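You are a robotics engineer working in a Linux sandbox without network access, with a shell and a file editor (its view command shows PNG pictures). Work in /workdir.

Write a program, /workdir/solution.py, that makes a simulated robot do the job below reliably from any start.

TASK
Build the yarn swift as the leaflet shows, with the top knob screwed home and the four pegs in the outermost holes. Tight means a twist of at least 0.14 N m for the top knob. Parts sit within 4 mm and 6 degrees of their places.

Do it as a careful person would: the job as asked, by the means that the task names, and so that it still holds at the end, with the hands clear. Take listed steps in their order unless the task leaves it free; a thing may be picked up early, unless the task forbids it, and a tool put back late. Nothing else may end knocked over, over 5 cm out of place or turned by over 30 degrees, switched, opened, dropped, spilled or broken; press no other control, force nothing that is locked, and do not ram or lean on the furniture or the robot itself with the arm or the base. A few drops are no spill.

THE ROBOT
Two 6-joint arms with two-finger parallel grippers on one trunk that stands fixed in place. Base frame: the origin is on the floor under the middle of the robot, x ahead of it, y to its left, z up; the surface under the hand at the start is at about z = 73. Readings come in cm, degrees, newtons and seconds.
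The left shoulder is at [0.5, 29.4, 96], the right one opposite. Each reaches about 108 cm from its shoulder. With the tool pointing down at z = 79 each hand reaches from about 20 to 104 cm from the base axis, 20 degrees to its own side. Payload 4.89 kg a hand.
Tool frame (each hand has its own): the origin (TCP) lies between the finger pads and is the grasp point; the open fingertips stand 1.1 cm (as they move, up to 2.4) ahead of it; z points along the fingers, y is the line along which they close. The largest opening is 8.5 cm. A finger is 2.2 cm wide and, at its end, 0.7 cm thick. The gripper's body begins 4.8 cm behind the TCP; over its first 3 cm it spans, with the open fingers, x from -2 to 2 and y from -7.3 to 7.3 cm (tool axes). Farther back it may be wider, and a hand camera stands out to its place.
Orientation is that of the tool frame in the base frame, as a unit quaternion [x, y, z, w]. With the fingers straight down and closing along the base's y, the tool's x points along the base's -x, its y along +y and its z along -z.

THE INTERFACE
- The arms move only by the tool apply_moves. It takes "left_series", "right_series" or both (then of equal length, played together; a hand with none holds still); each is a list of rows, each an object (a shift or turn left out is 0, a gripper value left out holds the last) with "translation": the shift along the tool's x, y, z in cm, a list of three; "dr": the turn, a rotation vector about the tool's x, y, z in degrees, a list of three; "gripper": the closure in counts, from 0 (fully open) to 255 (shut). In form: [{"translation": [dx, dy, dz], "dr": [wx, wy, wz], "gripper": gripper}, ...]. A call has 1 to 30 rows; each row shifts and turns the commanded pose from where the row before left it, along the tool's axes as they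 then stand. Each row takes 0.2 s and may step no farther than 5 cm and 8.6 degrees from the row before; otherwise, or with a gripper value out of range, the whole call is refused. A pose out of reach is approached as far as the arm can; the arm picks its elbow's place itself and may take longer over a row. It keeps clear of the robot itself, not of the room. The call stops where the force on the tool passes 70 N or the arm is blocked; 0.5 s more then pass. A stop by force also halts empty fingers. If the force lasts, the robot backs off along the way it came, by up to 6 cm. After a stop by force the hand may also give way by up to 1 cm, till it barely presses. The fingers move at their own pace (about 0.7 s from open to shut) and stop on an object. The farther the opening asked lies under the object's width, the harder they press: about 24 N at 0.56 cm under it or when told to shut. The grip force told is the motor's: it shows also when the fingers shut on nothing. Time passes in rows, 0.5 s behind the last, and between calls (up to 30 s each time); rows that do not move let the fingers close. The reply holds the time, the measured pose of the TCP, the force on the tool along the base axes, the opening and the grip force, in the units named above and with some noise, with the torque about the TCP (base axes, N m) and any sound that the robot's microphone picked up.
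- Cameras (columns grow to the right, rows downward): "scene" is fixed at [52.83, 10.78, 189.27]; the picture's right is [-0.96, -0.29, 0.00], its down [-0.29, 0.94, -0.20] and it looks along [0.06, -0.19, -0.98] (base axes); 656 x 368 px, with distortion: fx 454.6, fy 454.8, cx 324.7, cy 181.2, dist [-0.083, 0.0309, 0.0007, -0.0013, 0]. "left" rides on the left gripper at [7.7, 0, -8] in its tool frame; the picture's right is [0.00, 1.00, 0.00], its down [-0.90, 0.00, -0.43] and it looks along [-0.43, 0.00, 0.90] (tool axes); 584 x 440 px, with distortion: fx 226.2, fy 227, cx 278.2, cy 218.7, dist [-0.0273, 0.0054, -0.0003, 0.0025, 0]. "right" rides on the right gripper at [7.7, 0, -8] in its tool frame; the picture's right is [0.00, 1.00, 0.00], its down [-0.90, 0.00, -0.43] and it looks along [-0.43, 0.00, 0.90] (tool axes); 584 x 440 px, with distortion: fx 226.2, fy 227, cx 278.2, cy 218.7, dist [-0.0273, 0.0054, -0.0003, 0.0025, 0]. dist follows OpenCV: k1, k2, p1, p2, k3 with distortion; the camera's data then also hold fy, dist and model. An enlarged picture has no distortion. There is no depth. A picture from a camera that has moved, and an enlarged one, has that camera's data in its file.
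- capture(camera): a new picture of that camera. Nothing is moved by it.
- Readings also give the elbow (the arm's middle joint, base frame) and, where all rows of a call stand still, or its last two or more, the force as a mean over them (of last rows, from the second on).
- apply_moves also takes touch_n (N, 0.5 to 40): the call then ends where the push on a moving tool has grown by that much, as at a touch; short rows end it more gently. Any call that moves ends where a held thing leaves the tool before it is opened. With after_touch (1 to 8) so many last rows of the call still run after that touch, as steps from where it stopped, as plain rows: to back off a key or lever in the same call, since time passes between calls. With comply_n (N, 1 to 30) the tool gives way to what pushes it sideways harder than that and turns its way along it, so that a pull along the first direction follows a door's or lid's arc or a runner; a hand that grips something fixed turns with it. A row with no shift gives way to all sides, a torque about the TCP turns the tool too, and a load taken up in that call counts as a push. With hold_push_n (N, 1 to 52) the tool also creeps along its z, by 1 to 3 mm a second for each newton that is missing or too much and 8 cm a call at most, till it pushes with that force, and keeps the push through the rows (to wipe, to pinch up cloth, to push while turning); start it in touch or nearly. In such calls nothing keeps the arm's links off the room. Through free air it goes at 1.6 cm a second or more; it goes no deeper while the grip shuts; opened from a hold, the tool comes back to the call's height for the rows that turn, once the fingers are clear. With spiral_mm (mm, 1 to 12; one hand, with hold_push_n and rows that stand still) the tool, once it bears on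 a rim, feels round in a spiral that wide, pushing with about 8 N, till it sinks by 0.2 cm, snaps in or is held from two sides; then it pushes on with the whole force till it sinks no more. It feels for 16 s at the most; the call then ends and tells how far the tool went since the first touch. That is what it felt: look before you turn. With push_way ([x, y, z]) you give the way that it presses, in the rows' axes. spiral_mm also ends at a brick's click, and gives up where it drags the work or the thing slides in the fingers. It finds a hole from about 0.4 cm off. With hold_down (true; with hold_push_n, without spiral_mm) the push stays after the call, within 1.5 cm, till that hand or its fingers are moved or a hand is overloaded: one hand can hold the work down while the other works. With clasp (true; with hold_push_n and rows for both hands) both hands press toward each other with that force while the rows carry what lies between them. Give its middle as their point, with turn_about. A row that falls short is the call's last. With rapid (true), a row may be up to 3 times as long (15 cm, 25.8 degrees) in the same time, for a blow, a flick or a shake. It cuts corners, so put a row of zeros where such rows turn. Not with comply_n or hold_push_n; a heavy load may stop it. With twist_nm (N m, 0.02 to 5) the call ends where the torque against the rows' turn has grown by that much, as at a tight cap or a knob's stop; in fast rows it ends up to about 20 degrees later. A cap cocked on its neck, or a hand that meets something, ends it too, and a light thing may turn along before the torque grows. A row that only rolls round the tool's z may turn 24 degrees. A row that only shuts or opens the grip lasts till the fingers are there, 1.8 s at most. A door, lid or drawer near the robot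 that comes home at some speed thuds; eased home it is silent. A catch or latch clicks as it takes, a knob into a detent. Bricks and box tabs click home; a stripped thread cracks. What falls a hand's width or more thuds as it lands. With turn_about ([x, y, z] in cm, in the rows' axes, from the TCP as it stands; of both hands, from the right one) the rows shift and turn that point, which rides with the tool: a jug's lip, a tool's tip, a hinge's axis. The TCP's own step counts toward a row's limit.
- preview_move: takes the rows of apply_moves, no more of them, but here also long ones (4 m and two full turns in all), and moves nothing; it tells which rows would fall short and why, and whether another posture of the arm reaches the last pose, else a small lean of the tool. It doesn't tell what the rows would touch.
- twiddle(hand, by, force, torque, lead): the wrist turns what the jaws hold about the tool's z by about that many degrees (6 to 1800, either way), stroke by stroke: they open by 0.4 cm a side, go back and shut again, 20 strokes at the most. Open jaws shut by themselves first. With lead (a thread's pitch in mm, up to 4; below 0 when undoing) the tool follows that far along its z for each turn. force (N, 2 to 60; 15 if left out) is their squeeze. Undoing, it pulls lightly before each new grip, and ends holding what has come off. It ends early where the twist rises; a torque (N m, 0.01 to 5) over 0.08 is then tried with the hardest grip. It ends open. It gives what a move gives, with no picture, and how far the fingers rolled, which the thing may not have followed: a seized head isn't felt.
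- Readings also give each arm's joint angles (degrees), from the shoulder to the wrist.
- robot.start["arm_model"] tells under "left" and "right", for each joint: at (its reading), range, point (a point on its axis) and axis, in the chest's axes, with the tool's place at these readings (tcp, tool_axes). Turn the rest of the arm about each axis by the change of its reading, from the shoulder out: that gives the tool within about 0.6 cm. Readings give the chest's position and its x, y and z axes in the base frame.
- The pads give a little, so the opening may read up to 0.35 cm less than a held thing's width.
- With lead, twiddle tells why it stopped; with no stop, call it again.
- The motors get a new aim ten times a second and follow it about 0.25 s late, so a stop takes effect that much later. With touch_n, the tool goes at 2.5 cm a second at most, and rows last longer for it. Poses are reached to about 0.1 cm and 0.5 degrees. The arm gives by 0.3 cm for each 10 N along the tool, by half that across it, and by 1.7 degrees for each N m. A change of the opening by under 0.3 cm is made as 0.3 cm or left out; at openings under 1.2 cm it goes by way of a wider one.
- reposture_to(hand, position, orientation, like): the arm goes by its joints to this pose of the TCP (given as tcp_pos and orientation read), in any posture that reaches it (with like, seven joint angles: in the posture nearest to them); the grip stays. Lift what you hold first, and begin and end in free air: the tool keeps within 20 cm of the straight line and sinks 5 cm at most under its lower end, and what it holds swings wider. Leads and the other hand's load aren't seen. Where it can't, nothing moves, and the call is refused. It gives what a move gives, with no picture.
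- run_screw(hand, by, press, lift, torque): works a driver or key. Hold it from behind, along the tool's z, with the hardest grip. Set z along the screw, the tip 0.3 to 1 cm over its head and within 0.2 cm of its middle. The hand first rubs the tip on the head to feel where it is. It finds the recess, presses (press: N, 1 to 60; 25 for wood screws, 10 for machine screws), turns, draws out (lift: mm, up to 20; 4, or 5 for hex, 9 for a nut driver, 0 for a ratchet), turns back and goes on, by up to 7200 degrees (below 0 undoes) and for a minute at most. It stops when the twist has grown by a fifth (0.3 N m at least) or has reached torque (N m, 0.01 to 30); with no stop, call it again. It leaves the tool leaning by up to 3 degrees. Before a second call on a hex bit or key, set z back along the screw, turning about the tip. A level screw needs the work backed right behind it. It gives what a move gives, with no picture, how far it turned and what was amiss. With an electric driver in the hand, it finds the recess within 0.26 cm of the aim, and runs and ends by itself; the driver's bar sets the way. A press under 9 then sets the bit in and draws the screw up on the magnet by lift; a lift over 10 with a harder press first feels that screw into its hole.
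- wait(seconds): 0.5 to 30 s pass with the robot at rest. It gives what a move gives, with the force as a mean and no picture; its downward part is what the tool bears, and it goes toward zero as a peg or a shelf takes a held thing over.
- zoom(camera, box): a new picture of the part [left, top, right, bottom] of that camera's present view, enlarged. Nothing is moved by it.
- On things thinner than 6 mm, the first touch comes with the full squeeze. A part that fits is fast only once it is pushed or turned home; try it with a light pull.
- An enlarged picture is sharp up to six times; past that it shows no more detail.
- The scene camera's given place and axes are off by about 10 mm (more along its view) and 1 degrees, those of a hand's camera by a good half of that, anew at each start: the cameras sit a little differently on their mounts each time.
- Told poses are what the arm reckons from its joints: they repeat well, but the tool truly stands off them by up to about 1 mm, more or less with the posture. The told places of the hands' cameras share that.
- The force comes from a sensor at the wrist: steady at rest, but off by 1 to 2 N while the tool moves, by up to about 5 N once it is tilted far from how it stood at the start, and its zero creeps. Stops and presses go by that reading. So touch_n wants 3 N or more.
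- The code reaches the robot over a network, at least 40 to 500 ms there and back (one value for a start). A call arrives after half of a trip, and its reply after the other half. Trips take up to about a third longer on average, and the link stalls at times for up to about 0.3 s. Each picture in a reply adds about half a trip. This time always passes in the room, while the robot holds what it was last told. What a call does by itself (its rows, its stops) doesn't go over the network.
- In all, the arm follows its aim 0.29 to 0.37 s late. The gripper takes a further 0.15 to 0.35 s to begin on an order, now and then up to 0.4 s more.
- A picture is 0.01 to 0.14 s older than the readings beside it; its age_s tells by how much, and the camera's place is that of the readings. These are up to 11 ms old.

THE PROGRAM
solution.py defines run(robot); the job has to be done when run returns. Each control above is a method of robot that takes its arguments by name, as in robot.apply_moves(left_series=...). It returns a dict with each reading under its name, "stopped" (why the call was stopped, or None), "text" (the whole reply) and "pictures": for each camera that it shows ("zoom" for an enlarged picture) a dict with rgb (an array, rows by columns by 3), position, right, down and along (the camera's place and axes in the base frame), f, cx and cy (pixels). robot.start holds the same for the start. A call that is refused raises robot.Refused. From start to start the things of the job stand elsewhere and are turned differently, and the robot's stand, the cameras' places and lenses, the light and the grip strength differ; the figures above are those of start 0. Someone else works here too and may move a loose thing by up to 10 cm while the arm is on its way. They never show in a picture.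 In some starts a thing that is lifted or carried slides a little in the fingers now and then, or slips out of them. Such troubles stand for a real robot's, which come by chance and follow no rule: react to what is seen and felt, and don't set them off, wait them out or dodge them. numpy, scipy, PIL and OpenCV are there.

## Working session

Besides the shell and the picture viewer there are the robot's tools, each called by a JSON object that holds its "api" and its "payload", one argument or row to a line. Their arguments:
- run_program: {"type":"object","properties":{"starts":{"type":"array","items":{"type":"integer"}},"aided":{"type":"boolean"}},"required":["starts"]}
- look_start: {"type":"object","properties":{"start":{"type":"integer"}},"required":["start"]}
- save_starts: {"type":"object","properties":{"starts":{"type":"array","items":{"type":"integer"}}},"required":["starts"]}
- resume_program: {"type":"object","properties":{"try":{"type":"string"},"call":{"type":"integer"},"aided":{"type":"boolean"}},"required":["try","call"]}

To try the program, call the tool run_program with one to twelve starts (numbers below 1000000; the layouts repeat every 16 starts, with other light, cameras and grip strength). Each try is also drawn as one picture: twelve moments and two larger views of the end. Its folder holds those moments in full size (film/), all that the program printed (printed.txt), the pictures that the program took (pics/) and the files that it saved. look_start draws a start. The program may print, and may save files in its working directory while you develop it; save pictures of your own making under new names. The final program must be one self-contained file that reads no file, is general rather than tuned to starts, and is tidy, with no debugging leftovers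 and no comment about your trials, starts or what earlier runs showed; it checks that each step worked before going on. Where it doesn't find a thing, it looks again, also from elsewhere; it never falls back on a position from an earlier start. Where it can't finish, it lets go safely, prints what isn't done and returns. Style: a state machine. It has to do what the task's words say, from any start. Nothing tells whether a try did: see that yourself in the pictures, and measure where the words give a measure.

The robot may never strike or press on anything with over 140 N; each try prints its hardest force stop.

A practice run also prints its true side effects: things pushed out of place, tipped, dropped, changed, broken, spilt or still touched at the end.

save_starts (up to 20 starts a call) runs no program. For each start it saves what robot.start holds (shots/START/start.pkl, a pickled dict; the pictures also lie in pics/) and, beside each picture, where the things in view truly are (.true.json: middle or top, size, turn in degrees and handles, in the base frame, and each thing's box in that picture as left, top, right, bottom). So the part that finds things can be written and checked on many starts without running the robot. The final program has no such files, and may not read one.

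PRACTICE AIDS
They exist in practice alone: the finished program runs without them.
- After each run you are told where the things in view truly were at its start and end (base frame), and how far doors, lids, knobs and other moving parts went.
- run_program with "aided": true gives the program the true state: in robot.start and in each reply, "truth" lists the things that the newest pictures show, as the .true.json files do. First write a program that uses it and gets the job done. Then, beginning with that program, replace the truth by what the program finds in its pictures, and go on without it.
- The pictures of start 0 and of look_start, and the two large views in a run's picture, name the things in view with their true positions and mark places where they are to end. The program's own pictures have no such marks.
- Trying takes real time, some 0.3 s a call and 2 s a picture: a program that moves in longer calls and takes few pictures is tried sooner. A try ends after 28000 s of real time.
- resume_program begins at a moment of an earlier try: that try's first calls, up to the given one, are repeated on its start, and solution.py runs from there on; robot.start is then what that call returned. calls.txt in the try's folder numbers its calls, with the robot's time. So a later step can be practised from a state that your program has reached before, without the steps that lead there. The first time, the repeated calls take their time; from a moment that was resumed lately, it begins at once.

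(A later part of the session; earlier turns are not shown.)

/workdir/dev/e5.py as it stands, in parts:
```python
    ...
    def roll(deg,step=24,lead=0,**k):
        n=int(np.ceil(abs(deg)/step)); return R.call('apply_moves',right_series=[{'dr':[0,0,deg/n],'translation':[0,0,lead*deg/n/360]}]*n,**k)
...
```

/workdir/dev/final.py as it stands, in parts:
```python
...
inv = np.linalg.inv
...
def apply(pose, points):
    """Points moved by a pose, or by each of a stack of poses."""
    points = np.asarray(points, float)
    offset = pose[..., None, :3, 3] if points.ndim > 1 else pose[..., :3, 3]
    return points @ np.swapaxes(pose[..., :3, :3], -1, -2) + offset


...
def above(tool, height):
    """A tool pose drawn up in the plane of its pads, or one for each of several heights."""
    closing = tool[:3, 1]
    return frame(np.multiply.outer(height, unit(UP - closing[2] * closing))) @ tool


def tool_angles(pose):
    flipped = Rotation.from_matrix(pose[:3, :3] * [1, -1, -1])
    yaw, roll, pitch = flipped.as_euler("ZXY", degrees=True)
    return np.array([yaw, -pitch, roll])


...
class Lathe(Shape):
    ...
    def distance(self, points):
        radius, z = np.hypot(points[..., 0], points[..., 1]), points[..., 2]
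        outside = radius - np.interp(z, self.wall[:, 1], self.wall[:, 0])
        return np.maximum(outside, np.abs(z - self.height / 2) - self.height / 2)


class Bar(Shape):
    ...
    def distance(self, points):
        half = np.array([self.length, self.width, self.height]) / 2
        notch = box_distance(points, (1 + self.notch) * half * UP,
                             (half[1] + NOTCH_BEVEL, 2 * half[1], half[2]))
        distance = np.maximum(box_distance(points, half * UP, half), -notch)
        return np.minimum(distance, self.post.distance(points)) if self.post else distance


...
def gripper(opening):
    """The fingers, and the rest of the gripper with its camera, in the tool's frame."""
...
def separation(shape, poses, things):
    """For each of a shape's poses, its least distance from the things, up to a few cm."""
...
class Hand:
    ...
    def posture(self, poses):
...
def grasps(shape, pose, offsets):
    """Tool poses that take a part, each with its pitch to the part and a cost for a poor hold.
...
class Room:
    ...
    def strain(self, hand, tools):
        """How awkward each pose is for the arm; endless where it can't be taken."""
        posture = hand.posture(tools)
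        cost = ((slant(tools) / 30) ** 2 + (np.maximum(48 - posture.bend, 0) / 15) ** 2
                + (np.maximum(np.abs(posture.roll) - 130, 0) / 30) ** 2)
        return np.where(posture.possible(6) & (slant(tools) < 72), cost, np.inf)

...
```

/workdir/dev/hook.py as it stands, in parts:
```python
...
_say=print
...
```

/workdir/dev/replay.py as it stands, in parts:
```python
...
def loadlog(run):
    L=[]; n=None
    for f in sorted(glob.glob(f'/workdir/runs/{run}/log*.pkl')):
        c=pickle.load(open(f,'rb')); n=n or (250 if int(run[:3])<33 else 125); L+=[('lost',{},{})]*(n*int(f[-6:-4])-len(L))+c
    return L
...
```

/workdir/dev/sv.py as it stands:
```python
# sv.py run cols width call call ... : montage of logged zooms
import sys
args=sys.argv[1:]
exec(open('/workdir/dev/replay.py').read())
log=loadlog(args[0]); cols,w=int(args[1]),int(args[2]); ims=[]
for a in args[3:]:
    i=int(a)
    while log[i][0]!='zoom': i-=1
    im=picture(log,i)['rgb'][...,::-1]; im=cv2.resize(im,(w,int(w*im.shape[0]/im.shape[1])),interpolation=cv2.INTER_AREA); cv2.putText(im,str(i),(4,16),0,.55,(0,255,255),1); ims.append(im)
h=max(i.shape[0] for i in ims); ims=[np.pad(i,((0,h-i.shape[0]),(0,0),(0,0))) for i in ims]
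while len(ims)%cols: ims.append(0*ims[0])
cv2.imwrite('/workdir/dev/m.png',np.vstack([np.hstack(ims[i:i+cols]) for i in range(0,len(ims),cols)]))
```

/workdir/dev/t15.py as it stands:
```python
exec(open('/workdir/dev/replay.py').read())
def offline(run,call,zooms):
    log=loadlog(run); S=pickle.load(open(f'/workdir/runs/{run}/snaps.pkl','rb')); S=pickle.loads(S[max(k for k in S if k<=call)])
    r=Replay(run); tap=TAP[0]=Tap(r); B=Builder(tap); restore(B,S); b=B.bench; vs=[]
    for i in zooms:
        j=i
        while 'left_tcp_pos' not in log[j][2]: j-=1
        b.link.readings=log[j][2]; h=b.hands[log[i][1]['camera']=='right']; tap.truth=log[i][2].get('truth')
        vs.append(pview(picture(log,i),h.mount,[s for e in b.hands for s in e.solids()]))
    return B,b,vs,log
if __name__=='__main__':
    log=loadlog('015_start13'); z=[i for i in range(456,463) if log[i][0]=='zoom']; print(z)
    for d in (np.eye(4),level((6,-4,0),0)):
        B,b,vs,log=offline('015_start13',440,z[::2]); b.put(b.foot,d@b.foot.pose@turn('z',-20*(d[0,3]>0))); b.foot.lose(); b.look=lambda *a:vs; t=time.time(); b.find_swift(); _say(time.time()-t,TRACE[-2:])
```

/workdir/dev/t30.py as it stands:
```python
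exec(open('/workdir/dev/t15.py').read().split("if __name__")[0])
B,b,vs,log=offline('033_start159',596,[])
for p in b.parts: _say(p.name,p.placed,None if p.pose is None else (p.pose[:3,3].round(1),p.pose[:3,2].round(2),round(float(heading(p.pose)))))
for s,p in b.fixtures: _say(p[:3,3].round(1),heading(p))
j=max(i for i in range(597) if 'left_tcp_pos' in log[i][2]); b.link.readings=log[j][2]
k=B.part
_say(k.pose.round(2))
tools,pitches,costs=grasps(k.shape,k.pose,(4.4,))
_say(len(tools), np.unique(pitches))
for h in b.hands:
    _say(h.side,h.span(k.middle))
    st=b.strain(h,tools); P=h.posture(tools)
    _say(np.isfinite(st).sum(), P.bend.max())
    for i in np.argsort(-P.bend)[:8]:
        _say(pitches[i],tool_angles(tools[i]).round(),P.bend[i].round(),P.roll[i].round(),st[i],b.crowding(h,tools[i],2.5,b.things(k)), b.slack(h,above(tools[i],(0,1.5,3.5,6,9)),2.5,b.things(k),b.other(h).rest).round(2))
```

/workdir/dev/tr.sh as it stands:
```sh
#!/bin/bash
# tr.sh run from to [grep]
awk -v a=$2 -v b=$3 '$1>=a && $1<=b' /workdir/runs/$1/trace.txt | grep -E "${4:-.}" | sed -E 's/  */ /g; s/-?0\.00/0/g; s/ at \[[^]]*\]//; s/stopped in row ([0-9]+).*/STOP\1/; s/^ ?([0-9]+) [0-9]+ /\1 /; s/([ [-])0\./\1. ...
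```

```bash
cd /workdir && sed -i 's/^k=B.part/k=b.parts[8]/; /^for p in b.parts/d; /^for s,p in b.fixtures/d' dev/t30.py && python dev/t30.py; grep -n "LEAFLET\|WALL\|COLLAR" src/*.py; sed -n 1,309p src/b_shapes.py
```

```text
[[  0.37   0.76   0.54  95.09]
 [ -0.27  -0.47   0.84 -15.87]
 [  0.89  -0.46   0.03  73.78]
 [  0.     0.     0.     1.  ]]
60 [-140. -130. -120. -110. -100.  -90.  -80.  -70.  -60.  -50.  -40.   40.   50.   60.   70.   80.   90.  100.  110.  120.  130.  140.]
left 106.34810870346386
0 0.0
40.0 [ 57. -48.   0.] 0.0 121.0 inf inf [-0.9   0.6   0.72  0.98  2.04]
50.0 [ 57. -38.   0.] 0.0 115.0 inf inf [0.79 0.79 0.79 0.87 2.  ]
60.0 [ 57. -28.   0.] 0.0 111.0 inf inf [0.91 0.91 0.91 0.95 1.92]
70.0 [ 57. -18.   0.] 0.0 107.0 inf inf [1.09 1.09 1.09 1.13 1.84]
80.0 [57. -8.  0.] 0.0 105.0 inf inf [1.22 1.25 1.31 1.31 1.88]
90.0 [57.  2.  0.] 0.0 102.0 inf inf [0.51 0.76 0.83 1.12 1.49]
100.0 [57. 12.  0.] 0.0 100.0 inf inf [-0.42 -0.15  0.02  0.44  0.85]
110.0 [57. 22.  0.] 0.0 98.0 inf inf [-1.53 -1.53 -1.14 -0.68 -0.  ]
right 97.25387577985681
16 51.47461453927188
-130.0 [-123.  -42.   -0.] 51.0 -48.0 1.9464566337724285 inf [-10.31  -9.63  -8.72  -7.58  -6.22]
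130.0 [57. 42.  0.] 51.0 132.0 1.9505787346009373 inf [-10.31  -9.63  -8.72  -7.58  -6.22]
-120.0 [-123.  -32.    0.] 45.0 -50.0 1.156325574513959 inf [-7.96 -7.28 -6.37 -5.24 -3.87]
120.0 [57. 32.  0.] 45.0 130.0 1.156411859613815 inf [-7.96 -7.28 -6.37 -5.24 -3.87]
130.0 [57. 42.  0.] 45.0 133.0 1.99345077698572 inf [-10.09  -9.41  -8.5   -7.37  -6.01]
-130.0 [-123.  -42.   -0.] 45.0 -47.0 1.980288535784932 inf [-10.09  -9.41  -8.5   -7.37  -6.01]
-120.0 [-123.  -32.    0.] 38.0 -48.0 1.5521586432198073 inf [-7.7  -7.02 -6.11 -4.97 -3.61]
120.0 [57. 32.  0.] 38.0 132.0 1.5552695016304028 inf [-7.7  -7.02 -6.11 -4.97 -3.61]
src/b_shapes.py:269:COLLAR = Lathe("pale", [(0, 0), (1.05, 0), (1.05, TENON), (0, TENON)])
src/b_shapes.py:271:LEAFLET = Leaflet()
src/b_shapes.py:272:WALL = Boxes([(0, 40, 0, 300, -100, 200)], spacing=1000, berth=3.0)
src/c_vision.py:327:    tests = (("paper", LEAFLET.margin), ("green", LEAFLET.surround), ("print", LEAFLET.print))
src/c_vision.py:334:    return levelled(fit(LEAFLET, poses[best], [view], spread=(4, 4, 1, 1, 1, 10), reach=3).pose)
src/e_plan.py:493:                   if shape is COLLAR and part.shape is PEG]
src/f_look.py:86:        self.fixtures = [(LEAFLET, leaflet), (WALL, wall)]
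src/f_look.py:94:        self.bare &= LEAFLET.distance(apply(inv(self.fixtures[0][1]), CELLS + UP)) > 2
src/g_build.py:160:            bench.fixtures.append((COLLAR, levelled(part.pose)))
# ---------------------------------------------------------------- shapes

CONVEX, CONCAVE, ROUNDED = range(3)


class Edges:
    """Points on a shape's edges, each with its direction and its two faces' normals."""

    def __init__(self, rows):
        self.point, self.way, self.face_a, self.face_b, self.kind = map(np.array, zip(*rows))

    def facing(self, eyes):
        """Which points show as an edge from each eye, given in the shape's frame."""
        a, b = (eyes @ face.T > (face * self.point).sum(1) for face in (self.face_a, self.face_b))
        return np.where(self.kind == ROUNDED, a ^ b, np.where(self.kind == CONVEX, a | b, a & b))


def line(start, end, face_a, face_b, kind, step):
    start, end = np.array(start, float), np.array(end, float)
    count = int(np.ceil(norm(end - start) / step))
    return [(start + (end - start) * (k + 0.5) / count, unit(end - start), face_a, face_b, kind)
            for k in range(count)]


def ring(centre, radius, face_a, face_b, kind, step):
    """A level circle; its faces' normals are given as (outward, upward)."""
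    rows = []
    for angle in np.linspace(0, 2 * np.pi, int(max(8, 2 * np.pi * radius / step)), endpoint=False):
        out = np.array([np.cos(angle), np.sin(angle), 0.0])
        rows.append((centre + radius * out, np.cross(UP, out),
                     face_a[0] * out + face_a[1] * UP, face_b[0] * out + face_b[1] * UP, kind))
    return rows


def corners(profile):
    """A counter-clockwise outline as (corner, next, normal before, normal after, kind)."""
    profile = np.array(profile, float)
    ways = unit(np.roll(profile, -1, 0) - profile)
    normals = ways[:, ::-1] * [1, -1]
    for k, corner in enumerate(profile):
        kind = CONVEX if ways[k] @ normals[k - 1] < 0 else CONCAVE
        yield corner, profile[(k + 1) % len(profile)], normals[k - 1], normals[k], kind


def box_distance(points, centre, half):
    x, y, z = (np.abs(points[..., k] - centre[k]) - half[k] for k in range(3))
    outside = np.sqrt(np.maximum(x, 0) ** 2 + np.maximum(y, 0) ** 2 + np.maximum(z, 0) ** 2)
    return outside + np.minimum(np.maximum(x, np.maximum(y, z)), 0)


class Shape:
    """A thing's form. A part's origin is the middle of its underside, as it lies in the swift.

    distance(points) is roughly the distance from it, below zero inside it, and
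    hull holds points on it that stand for it when it is tested against others,
    which are to keep its berth. probes are points that show in its colour, step
    spaces its edge points, and blur is the slack with which it is first sought.
    The fingers take it at the height waist, with their tips depth beyond that,
    and find it between slim and width wide. telling(points) picks out the edge
    points that tell it from things like it.
    """

    berth, quarters, roll = 0.0, 0, np.eye(4)

    @cached_property
    def upright(self):
        return self

    @cached_property
    def fine(self):
        return Edges(self.edge_rows(self.step))

    @cached_property
    def coarse(self):
        return Edges(self.edge_rows(3 * self.step))

    @cached_property
    def extent(self):
        return norm(self.hull, axis=1).max()


class Lathe(Shape):
    """A turned part, given by its (radius, height) outline; soft corners show no line.

    Where its waist can't be got at, it may be taken at one of the heights on its shaft.
    """

    blur = 0.25

    def __init__(self, colour, profile, grip=(0, 0), shaft=(), soft=(), step=0.12):
        self.colour, self.profile, self.soft, self.step = colour, profile, soft, step
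        self.waist, self.depth = grip
        self.waists = np.array([self.waist, *shaft])
        self.radius, self.height = np.max(profile, 0)
        self.wall = np.array(profile[1:-1] if profile[0][0] == 0 else profile[1:-2], float)
        self.width = 2 * self.radius
        self.slim = 2 * np.interp(self.waists, self.wall[:, 1], self.wall[:, 0]).min()
        self.hull = self.rings(np.union1d(self.wall[:, 1], np.arange(0, self.height)), 1.0, 8)
        self.probes = self.rings(self.height * np.array([0.3, 0.6, 0.9]), 0.6, 3)

    def rings(self, heights, share, count):
        radii = share * np.interp(heights, self.wall[:, 1], self.wall[:, 0])
        return np.array([(r * np.cos(a), r * np.sin(a), z) for r, z in zip(radii, heights)
                         for a in np.linspace(0, 2 * np.pi, count, endpoint=False)])

    def edge_rows(self, step):
        rows = []
        sector = np.pi / int(np.clip(3.0 / step, 10, 24))
        for k, (corner, following, before, after, kind) in enumerate(corners(self.profile)):
            if corner[0] > 0:
                kind = ROUNDED if k in self.soft else kind
                rows += ring(corner[1] * UP, corner[0], before, after, kind, step)
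            if after[0] > 0.3:
                for angle in np.arange(0, 2 * np.pi - sector / 2, sector):
                    out, left, right = (np.array([np.cos(a), np.sin(a), 0.0]) for a in
                                        (angle, angle - sector / 2, angle + sector / 2))
                    rows += line(corner[0] * out + corner[1] * UP,
                                 following[0] * out + following[1] * UP,
                                 after[0] * left + after[1] * UP,
                                 after[0] * right + after[1] * UP, ROUNDED, step)
        return rows

    def telling(self, points):
        return np.abs(points[:, 2] - self.height / 2) > self.height / 2 - 1.7

    def distance(self, points):
        radius, z = np.hypot(points[..., 0], points[..., 1]), points[..., 2]
        outside = radius - np.interp(z, self.wall[:, 1], self.wall[:, 0])
        return np.maximum(outside, np.abs(z - self.height / 2) - self.height / 2)


class Bar(Shape):
    """A bar along x with holes and a lap notch in its top (notch = 1) or underside (-1)."""

    colour, step, blur, depth = "red", 0.3, 0.5, 1.1

    def __init__(self, size, notch, holes=(), post=None):
        self.notch, self.holes, self.post = notch, holes, post
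        self.length, self.width, self.height = size
        self.radius, self.waist, self.slim = self.length / 2, self.height - 0.5, self.width
        self.hull = lattice(np.linspace(-self.radius, self.radius, int(self.length / 1.5)),
                            (-self.width / 2, self.width / 2), (0, self.height))
        if post:
            self.hull = np.vstack([self.hull, post.hull[::4]])
        self.probes = lattice(np.linspace(-0.85, 0.85, 12) * self.radius, [0], [self.height / 2])

    def edge_rows(self, step):
        end, side, top = self.radius, self.width / 2, self.height
        wall = [(side + NOTCH_PLAY + NOTCH_BEVEL, top), (side + NOTCH_PLAY, top - NOTCH_BEVEL),
                (side + NOTCH_PLAY, top / 2)]
        outline = [(-end, 0), (end, 0), (end, top), *wall, *[(-x, z) for x, z in wall[::-1]],
                   (-end, top)]
        if self.notch < 0:
            outline = [(x, top - z) for x, z in outline[::-1]]
        rows = []
        for (x, z), (x2, z2), before, after, kind in corners(outline):
            before, after = (np.array([n[0], 0, n[1]]) for n in (before, after))
            rows += line((x, -side, z), (x, side, z), before, after, kind, step * 0.6)
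            for y in (-side, side):
                rows += line((x, y, z), (x2, y, z2), after, np.array([0, y / side, 0]), CONVEX, step)
        for x, radius in self.holes:
            upper = top / 2 if x == 0 and self.notch > 0 else top
            lower = top / 2 if x == 0 and self.notch < 0 else 0
            rows += ring(np.array([x, 0, upper]), radius, (0, 1), (0, 1), CONVEX, step / 3)
            rows += ring(np.array([x, 0, lower]), radius, (0, -1), (0, -1), CONVEX, step / 3)
        return rows + (self.post.edge_rows(step / 2) if self.post else [])

    def telling(self, points):
        return np.abs(points[:, 0]) < 2.6

    def distance(self, points):
        half = np.array([self.length, self.width, self.height]) / 2
        notch = box_distance(points, (1 + self.notch) * half * UP,
                             (half[1] + NOTCH_BEVEL, 2 * half[1], half[2]))
        distance = np.maximum(box_distance(points, half * UP, half), -notch)
        return np.minimum(distance, self.post.distance(points)) if self.post else distance


class Rolled(Bar):
    """A bar that has been rolled about its length by quarter turns, reckoned as it then lies."""

    def __init__(self, upright, quarters):
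        sides = (upright.height, upright.width) if quarters % 2 else (upright.width, upright.height)
        super().__init__((upright.length, *sides), upright.notch)
        self.upright, self.quarters = upright, quarters
        self.roll = shift(z=self.height / 2) @ turn("x", 90 * quarters) @ shift(z=-upright.height / 2)

    def edge_rows(self, step):
        return [(apply(self.roll, point), *(np.array(vectors) @ self.roll[:3, :3].T), kind)
                for point, *vectors, kind in self.upright.edge_rows(step)]

    def distance(self, points):
        return self.upright.distance(apply(inv(self.roll), points))


@lru_cache
def rolled(bar, quarters):
    return Rolled(bar, quarters) if quarters else bar


def as_it_lies(shape, pose):
    """The form and pose of a thing; a bar is reckoned from the side that is uppermost."""
    forms = [rolled(shape, quarters) for quarters in range(4 if isinstance(shape, Bar) else 1)]
    return min(((form, pose @ inv(form.roll)) for form in forms), key=lambda each: lean(each[1]))


class Boxes(Shape):
    """Boxes, each (x from, x to, y from, y to, z from, z to), and their mirror images in y."""

    def __init__(self, boxes, spacing=2.5, berth=0.0):
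        self.berth = berth
        spans = np.array(boxes, float).reshape(-1, 3, 2)
        self.centres, self.halves = spans.mean(2), np.ptp(spans, axis=2) / 2
        points = np.vstack([lattice(*[np.linspace(low, high, int((high - low) / spacing) + 2)
                                      for low, high in box]) for box in spans])
        self.hull = np.unique(np.vstack([points, points * [1, -1, 1]]), axis=0)

    def distance(self, points):
        folded = points.copy()
        folded[..., 1] = np.abs(folded[..., 1])
        return np.min([box_distance(folded, *box) for box in zip(self.centres, self.halves)], 0)


class Leaflet(Shape):
    """A sheet that leans back toward y on its stand; the origin is the middle of its lower edge."""

    step, berth = 0.8, 3.0
    radius, height, run, stand = 21.0, 26.5, 13.5, 19.5

    def __init__(self):
        self.rise = np.array([0, self.run, self.height])
        self.face = unit(np.array([0, -self.height, self.run]))
        self.hull = self.sheet(np.linspace(-1, 1, 22), np.linspace(0, 1, 12))
        self.margin = self.sheet(np.linspace(-0.95, 0.95, 9), [0.04])
        self.print = self.sheet(np.linspace(-0.9, 0.9, 10), (0.15, 0.3, 0.45, 0.6))
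        self.surround = np.vstack([lattice(np.linspace(-20, 20, 7), [-1.5], [0]),
                                   lattice((-23, 23), (1, 4), [0])])

    def sheet(self, across, up):
        return np.array([(x * self.radius, 0, 0) + t * self.rise for x, t in product(across, up)])

    def edge_rows(self, step):
        outline = self.sheet((-1, 1), (0, 1))[[0, 1, 3, 2]]
        return [row for start, end in zip(outline, np.roll(outline, 1, 0))
                for row in line(start, end, self.face, self.face, CONVEX, step)]

    def distance(self, points):
        half = np.array([self.radius, self.stand / 2, self.height / 2])
        return np.maximum(box_distance(points, half * [0, 1, 1], half), points @ self.face)


NOTCH_PLAY, NOTCH_BEVEL = 0.04, 0.155
AXLE_TOP, PEG_CIRCLE, TENON = 7.4, 19.5, 1.6
AXLE = Lathe("steel", [(0, 1.0), (0.4, 1.0), (0.4, 6.4), (0.3, 6.5), (0.3, 7.3), (0.22, AXLE_TOP),
                       (0, AXLE_TOP)], soft=(1, 3, 4))
ARM_HOLES = [(0, 0.45)] + [(s * x, 0.54) for s in (-1, 1) for x in (12.5, 16.0, PEG_CIRCLE)]
FOOT = Bar((25, 4, 2.0), notch=1, post=AXLE)
CROSS = Bar((25, 4, 2.0), notch=-1, holes=[(0, 0.45)])
LOWER_ARM = Bar((42, 3, 1.8), notch=1, holes=ARM_HOLES)
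UPPER_ARM = Bar((42, 3, 1.8), notch=-1, holes=ARM_HOLES)
ARMS = (LOWER_ARM, UPPER_ARM)
SPACER = Lathe("pale", [(0.45, 0), (1.7, 0), (1.7, 2.2), (0.57, 2.2), (0.45, 2.1)], (1.4, 0.9))
WASHER = Lathe("brass", [(0.43, 0), (1.57, 0), (1.57, 0.4), (0.55, 0.4), (0.43, 0.3)], (0.2, 0.32))
KNOB = Lathe("pale", [(0, 0), (1.5, 0), (1.5, 1.0), (1.8, 1.4), (1.8, 2.4), (1.3, 2.9), (0, 2.9)],
             (1.9, 0.9))
PEG = Lathe("pale", [(0, 0), (0.4, 0), (0.5, 0.1), (0.5, TENON), (0.75, TENON + 0.01), (0.75, 9.9),
                     (1.0, 10.3), (1.0, 10.9), (0.6, 11.5), (0, 11.5)],
            (10.6, 1.6), shaft=(6.0, 3.5), soft=(6, 7))
COLLAR = Lathe("pale", [(0, 0), (1.05, 0), (1.05, TENON), (0, TENON)])
SWEEP = Lathe(None, [(0, 4), (7.5, 4), (7.5, 9), (10.5, 10), (10.5, 18), (0, 18)])
LEAFLET = Leaflet()
WALL = Boxes([(0, 40, 0, 300, -100, 200)], spacing=1000, berth=3.0)


def fingertip(opening):
    """How far the fingertips stand ahead of the TCP."""
    return np.sqrt(5.7 ** 2 - (opening / 2 - 0.5) ** 2) - 3.27


@lru_cache
def gripper(opening):
    """The fingers, and the rest of the gripper with its camera, in the tool's frame."""
    side, tip = opening / 2, fingertip(opening)
    fingers = Boxes([(-1.1, 1.1, side, side + 0.7, tip - 3.75, tip),
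                     (-0.75, 0.75, side, side + 1.3, tip - 3.75, tip - 0.6)], spacing=1.2)
    body = Boxes([(-1.6, 1.6, side + 0.1, side + 3.2, tip - 5.6, tip - 3.75),
                  (-1.9, 1.9, side, max(side + 3.2, 6.7), -9.5, tip - 5.6),
                  (-1.9, 1.9, 0, 4, -10, -4.8), (-3.8, 3.8, 0, 3.8, -20, -10),
                  (-5.9, -3, 0, 2, -12.2, -8.3), (6, 10, 0, 1.6, -12, -8.3)])
    return fingers, body


def separation(shape, poses, things):
    """For each of a shape's poses, its least distance from the things, up to a few cm."""
    least = np.full(len(poses), 5.0)
    for other, pose in things:
        local = inv(pose) @ poses
        near = other.distance(local[:, :3, 3]) < shape.extent + other.berth + 5
        if near.any():
            distance = np.minimum(other.distance(apply(local[near], shape.hull)).min(1),
                                  shape.distance(apply(inv(local[near]), other.hull)).min(1))
            least[near] = np.minimum(least[near], distance - other.berth)
    return least


def lowest(shape, poses):
    return apply(poses, shape.hull)[..., 2].min(-1)
```

```bash
cd /workdir && cat > dev/t30.py <<'EOF'
exec(open('/workdir/dev/t15.py').read().split("if __name__")[0])
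B,b,vs,log=offline('033_start159',596,[])
j=max(i for i in range(597) if 'left_tcp_pos' in log[i][2]); b.link.readings=log[j][2]
k=b.parts[8]
tools,pitches,costs=grasps(k.shape,k.pose,(4.4,))
h=b.hands[1]
st=b.strain(h,tools); P=h.posture(tools)
f,body=gripper(2.5)
for i in np.argsort(-P.bend):
    if P.bend[i]<=0: break
    ts=above(tools[i],(0,1.5,3.5,6,9)); Q=h.posture(ts)
    L=b.fixtures[0]; W=b.fixtures[1]
    _say(pitches[i],tool_angles(tools[i]).round(),(inv(k.pose)@tools[i])[2,3].round(1),'bend',Q.bend.min().round(),'roll',P.roll[i].round(),
      'body L %.1f W %.1f'%(separation(body,ts,[L]).min()+3,separation(body,ts,[W]).min()+3),
      'links L %.1f W %.1f'%tuple(s.distance(apply(inv(p),Q.balls[:,4:])).min() for s,p in (L,W)), L[0].distance(apply(inv(L[1]),Q.balls[0,4:9])).round(1))
EOF
python dev/t30.py
```

```text
-130.0 [-123.  -42.   -0.] 3.0 bend 51.0 roll -48.0 body L -3.9 W 8.0 links L -0.3 W 15.0 [ 5.9  8.9  4.3 -0.3  5.3]
130.0 [57. 42.  0.] 3.0 bend 51.0 roll 132.0 body L -3.9 W 8.0 links L -0.3 W 15.0 [ 5.9  8.9  4.3 -0.3  5.3]
-120.0 [-123.  -32.    0.] 3.1 bend 45.0 roll -50.0 body L -3.3 W 8.0 links L 2.0 W 15.5 [ 8.  11.5  6.8  2.   7.4]
120.0 [57. 32.  0.] 3.1 bend 45.0 roll 130.0 body L -3.3 W 8.0 links L 2.0 W 15.5 [ 8.  11.5  6.8  2.   7.4]
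130.0 [57. 42.  0.] 5.5 bend 45.0 roll 133.0 body L -2.9 W 8.0 links L -0.1 W 15.1 [ 6.6  9.3  4.6 -0.1  5.4]
-130.0 [-123.  -42.   -0.] 5.5 bend 45.0 roll -47.0 body L -2.9 W 8.0 links L -0.1 W 15.1 [ 6.6  9.3  4.6 -0.1  5.4]
-120.0 [-123.  -32.    0.] 5.6 bend 37.0 roll -48.0 body L -2.1 W 8.0 links L 2.3 W 15.6 [ 8.7 12.   7.1  2.3  7.4]
120.0 [57. 32.  0.] 5.6 bend 37.0 roll 132.0 body L -2.1 W 8.0 links L 2.3 W 15.6 [ 8.7 12.   7.1  2.3  7.4]
110.0 [57. 22.  0.] 3.3 bend 33.0 roll 130.0 body L -2.9 W 8.0 links L 4.0 W 15.9 [ 9.9 13.8  8.9  4.   9. ]
-110.0 [-123.  -22.   -0.] 3.3 bend 33.0 roll -50.0 body L -2.9 W 8.0 links L 4.0 W 15.9 [ 9.9 13.8  8.9  4.   9. ]
-140.0 [-123.  -52.   -0.] 10.0 bend 35.0 roll -40.0 body L -2.0 W 8.0 links L -2.5 W 14.6 [ 5.5  7.1  2.3 -2.5  2.9]
140.0 [57. 52.  0.] 10.0 bend 35.0 roll 140.0 body L -1.8 W 8.0 links L -2.5 W 14.6 [ 5.5  7.1  2.3 -2.5  2.9]
130.0 [57. 42.  0.] 10.1 bend 30.0 roll 136.0 body L -0.9 W 8.0 links L 0.4 W 15.3 [ 7.7 10.1  5.2  0.4  5.4]
-130.0 [-123.  -42.   -0.] 10.1 bend 30.0 roll -44.0 body L -1.2 W 8.0 links L 0.4 W 15.3 [ 7.7 10.1  5.2  0.4  5.4]
110.0 [57. 22.  0.] 5.8 bend 22.0 roll 131.0 body L -1.5 W 8.0 links L 4.4 W 16.1 [10.5 14.3  9.3  4.4  9. ]
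-110.0 [-123.  -22.   -0.] 5.8 bend 22.0 roll -49.0 body L -1.5 W 8.0 links L 4.4 W 16.1 [10.5 14.3  9.3  4.4  9. ]
-120.0 [-123.  -32.    0.] 10.2 bend 17.0 roll -46.0 body L -0.1 W 8.0 links L 2.8 W 15.9 [ 9.8 12.8  7.8  2.8  7.3]
120.0 [57. 32.  0.] 10.2 bend 17.0 roll 134.0 body L 0.2 W 8.0 links L 2.8 W 15.9 [ 9.8 12.8  7.8  2.8  7.3]
-100.0 [-123.  -12.   -0.] 3.4 bend 8.0 roll -49.0 body L -2.3 W 8.0 links L 5.7 W 16.4 [11.5 15.7 10.7  5.7 10. ]
100.0 [57. 12.  0.] 3.4 bend 8.0 roll 131.0 body L -2.3 W 8.0 links L 5.7 W 16.4 [11.5 15.7 10.7  5.7 10. ]
```

```bash
cd /workdir && dev/tr.sh 033_start157 300 345 | head -70; grep -n "left the tool" -r runs/033_start157/printed.txt | head -3; grep -n "Slip" src/*.py
```

```text
300 apply l z79.69 F[-.2, -.2, .5] w4.80 
305 refit washer q0.70 y-7 l0.4 E[.04 .14 .15] tl0
309 apply l z76.16 F[-.1, -.1, .9] w4.80 
314 apply l z76.55 F[.4, -.3, 1.7] w0 STOP2
314 ! take: the left hand was STOP2
314 ! pick: the left hand was STOP2
314 > Setback in pick: the left hand was STOP2
314 RECOVER washer -> CHOOSE
318 refit washer q0.52 y-5 l6.3 E[.03 .10 .12] tl0
321 apply l z79.72 F[.3, -.3, .7] w4.68 
326 refit washer q0.67 y-3 l2.1 E[.06 .10 .04] tl0
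331 apply l z76.08 F[1.0, -.1, .8] w4.68 STOP8
334 ! take: the fingers missed the washer
334 ! pick: the fingers missed the washer
334 > Setback in pick: the fingers missed the washer.
334 RECOVER washer -> CHOOSE
338 ! refit: the washer is not where it was
338 ! pick: the washer is not where it was
338 > Setback in pick: the washer is not where it was.
338 RECOVER washer -> CHOOSE
1:Setback in pick: the left hand was stopped in row 2 (left hand): the held thing left the tool; the commanded pose is now the measured one.
src/a_head.py:28:class Slip(Setback):
src/d_hand.py:138:            raise Slip(f"the {part.name} slipped out of the fingers")
```

```bash
cd /workdir && awk '$1>=283 && $1<=395' runs/033_start157/trace.txt | cut -c1-170 | head -70; sed -n 308,318p runs/033_start157/calls.txt | cut -c1-200; python - <<'EOF'
exec(open('/workdir/dev/t15.py').read().split("if __name__")[0])
log=loadlog('033_start157')
for i in range(308,316):
    r=log[i][2]; _say(i,log[i][0],str(log[i][1])[:120], r.get('left_tcp_pos'), r.get('left_grip_width'), r.get('stopped'))
    for t in r.get('truth') or []:
        if 'washer' in str(t.get('name')): _say('    ',t)
EOF
python dev/sv.py 033_start157 3 420 296 303 304 316 325 336
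```

```text
 283   628  ! place: the washer slipped out of the fingers
 283   628 > Setback in place: the washer slipped out of the fingers.
 283   628 RECOVER washer -> CHOOSE
 293   646   ident brass washer q0.55 at [43.68 14.25 73.73] y-5 l11.5 E[-0.02 0.15 -0.27] tl0; left 0
 293   646 SEARCH washer -> CHOOSE
 297   655   refit washer q0.71 at [43.73 14.24 74.14] y-3 l1.9 E[0.03 0.14 0.14] tl0
 300   669    apply l z79.69 F[-0.2, -0.2, 0.5] w4.80 
 305   675   refit washer q0.70 at [43.74 14.24 74.15] y-7 l0.4 E[0.04 0.14 0.15] tl0
 309   682    apply l z76.16 F[-0.1, -0.1, 0.9] w4.80 
 314   689    apply l z76.55 F[0.4, -0.3, 1.7] w0.00 stopped in row 2 (left hand): the held t
 314   689  ! take: the left hand was stopped in row 2 (left hand): the held thing left the tool; the commanded pose is now the measured one
 314   689  ! pick: the left hand was stopped in row 2 (left hand): the held thing left the tool; the commanded pose is now the measured one
 314   689 > Setback in pick: the left hand was stopped in row 2 (left hand): the held thing left the tool; the commanded pose is now the measured one.
 314   689 RECOVER washer -> CHOOSE
 318   698   refit washer q0.52 at [44.63 14.80 74.12] y-5 l6.3 E[0.03 0.10 0.12] tl0
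 321   710    apply l z79.72 F[0.3, -0.3, 0.7] w4.68 
 326   716   refit washer q0.67 at [44.66 14.80 74.04] y-3 l2.1 E[0.06 0.10 0.04] tl0
 331   724    apply l z76.08 F[1.0, -0.1, 0.8] w4.68 stopped in row 8 (left hand): the force 
 334   730  ! take: the fingers missed the washer
 334   730  ! pick: the fingers missed the washer
 334   730 > Setback in pick: the fingers missed the washer.
 334   730 RECOVER washer -> CHOOSE
 338   741  ! refit: the washer is not where it was
 338   741  ! pick: the washer is not where it was
 338   741 > Setback in pick: the washer is not where it was.
 338   741 RECOVER washer -> CHOOSE
 348   759   ident brass washer q0.58 at [46.54 14.92 73.76] y-2 l7.4 E[-0.06 0.12 -0.24] tl0; left 0
 348   759 SEARCH washer -> CHOOSE
 352   768   refit washer q0.75 at [46.62 14.93 74.04] y9 l1.8 E[0.02 0.13 0.04] tl0
 355   785    apply l z79.55 F[1.1, 0.0, 0.8] w4.76 
 360   790   refit washer q0.72 at [46.63 14.94 74.07] y5 l1.7 E[0.03 0.14 0.07] tl0
 365   799    apply l z76.11 F[0.1, -0.6, 0.9] w4.76 
 370   807   took washer left ang [165.05 -0.05 1.27] w3.16
 373   809   hold washer q0.70 at [46.68 14.98 77.89] y165 l1.2 E[0.08 0.08 -0.11] tl0 in [-0.09 0.06 2.44]
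 373   809 PICK washer -> PLACE
 376   815   hold washer q0.72 at [48.90 55.17 83.47] y168 l3.0 E[0.10 0.07 -0.13] tl1 in [-0.13 0.02 2.48]
 376   815   refit foot q0.69 at [48.99 55.17 76.80] y63 l0.0 E[-0.01 0.07 -0.00] tl0 dy-0.8
 379   817   hold washer q0.72 at [48.97 55.20 83.87] y168 l0.1 E[0.07 0.00 -0.13] tl3 in [-0.10 0.04 2.46]
 379   817   refit foot q0.68 at [48.98 55.18 76.82] y63 l0.0 E[-0.02 0.08 0.02] tl0 dy-0.8
 381   817   hold washer q0.72 at [48.98 55.20 83.86] y168 l0.0 E[0.08 0.00 -0.14] tl3 in [-0.11 0.04 2.47]
 381   817   refit foot q0.68 at [48.99 55.18 76.82] y63 l0.0 E[-0.01 0.08 0.02] tl0 dy-0.8
 384   820   hold washer q0.73 at [49.03 55.15 81.43] y168 l0.4 E[0.13 0.05 -0.17] tl3 in [-0.15 0.04 2.50]
 384   820   refit foot q0.73 at [49.01 55.18 76.82] y63 l0.0 E[0.01 0.08 0.02] tl0 dy-0.8
 385   825    apply l z79.78 F[0.2, -0.1, 1.0] w3.16 stopped in row 14 (left hand): the force
 387   829 PLACE washer -> CHECK
 393   836   refit foot q0.74 at [48.95 55.18 76.82] y63 l0.1 E[-0.05 0.08 0.02] tl0 dy-0.8
 393   836   offset washer [-0.04 0.05 -0.03] l2.9 y0.0 at [48.96 55.12 77.58] y161 l2.9 E[-0.04 0.02 -0.02] tl0
 393   836 > The washer is on.
 393   836 CHECK washer -> CHOOSE
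308 679.4 s apply_moves
309 681.6 s apply_moves
310 683.0 s apply_moves
311 684.4 s apply_moves
312 685.8 s apply_moves
313 687.2 s apply_moves
314 689.2 s apply_moves
315 694.5 s apply_moves
316 694.6 s zoom
317 698.4 s apply_moves
318 698.5 s zoom
308 apply_moves {'left_series': [{'translation': [-0.045799584261548176, 0.07303250385530191, -0.00020404963946418775], 'dr': [-0.390024 [43.71, 14.19, 79.7] 4.8 None
     {'name': 'brass washer', 'centre': [43.7, 14.1, 74.0], 'size': [3.2, 3.0, 0.4], 'yaw': -106.0, 'tilt': 0, 'foot_top_z': [73.8, 74.2]}
309 apply_moves {'left_series': [{'translation': [0.01566703278633952, -0.0023250517381612212, 0.4993515512610571], 'dr': [0.01103632050 [43.77, 14.28, 76.16] 4.8 None
     {'name': 'brass washer', 'centre': [43.7, 14.1, 74.0], 'size': [3.2, 3.0, 0.4], 'yaw': -106.0, 'tilt': 0, 'foot_top_z': [73.8, 74.2]}
310 apply_moves {'left_series': [{'translation': [0.002835263674167976, -0.03327690715944698, -0.044538781174424], 'dr': [0.077249039579 [43.75, 14.29, 76.27] 4.8 None
     {'name': 'brass washer', 'centre': [43.7, 14.1, 74.0], 'size': [3.2, 3.0, 0.4], 'yaw': -106.0, 'tilt': 0, 'foot_top_z': [73.8, 74.2]}
311 apply_moves {'left_series': [{'translation': [-0.01571494357480674, -0.029010878489593495, 0.06608531570510934], 'dr': [0.0772490395 [43.71, 14.21, 76.15] 4.8 None
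     {'name': 'brass washer', 'centre': [43.7, 14.1, 74.0], 'size': [3.2, 3.0, 0.4], 'yaw': -106.0, 'tilt': 0, 'foot_top_z': [73.8, 74.2]}
312 apply_moves {'left_series': [{'translation': [0.010191889050762626, 0.05876779989467451, -0.052396979893259754], 'dr': [0.0697293214 [43.77, 14.28, 76.15] 4.8 None
     {'name': 'brass washer', 'centre': [43.7, 14.1, 74.0], 'size': [3.2, 3.0, 0.4], 'yaw': -106.0, 'tilt': 0, 'foot_top_z': [73.8, 74.2]}
313 apply_moves {'left_series': [{'translation': [0.0026336946833325214, -0.032924562398797264, -0.05459162155611352], 'dr': [0.18310103 [43.77, 14.31, 76.25] 4.8 None
     {'name': 'brass washer', 'centre': [43.7, 14.1, 74.0], 'size': [3.2, 3.0, 0.4], 'yaw': -106.0, 'tilt': 0, 'foot_top_z': [73.8, 74.2]}
314 apply_moves {'left_series': [{'gripper': 254}, {}, {}]} [43.78, 14.26, 76.55] 0.0 stopped in row 2 (left hand): the held thing left the tool; the commanded pose is now the measured one
     {'name': 'brass washer', 'centre': [44.6, 14.7, 74.0], 'size': [3.2, 3.0, 0.4], 'yaw': -103.0, 'tilt': 0, 'foot_top_z': [73.8, 74.2]}
315 apply_moves {'left_series': [{'translation': [-0.0953612938454107, 0.06376920876777348, -3.748244884162361], 'dr': [1.72359471588937 [41.57, 16.37, 90.69] 0.0 None
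     {'name': 'brass washer', 'centre': [44.6, 14.7, 74.0], 'size': [3.2, 3.0, 0.4], 'yaw': -103.0, 'tilt': 0, 'foot_top_z': [73.8, 74.2]}
```

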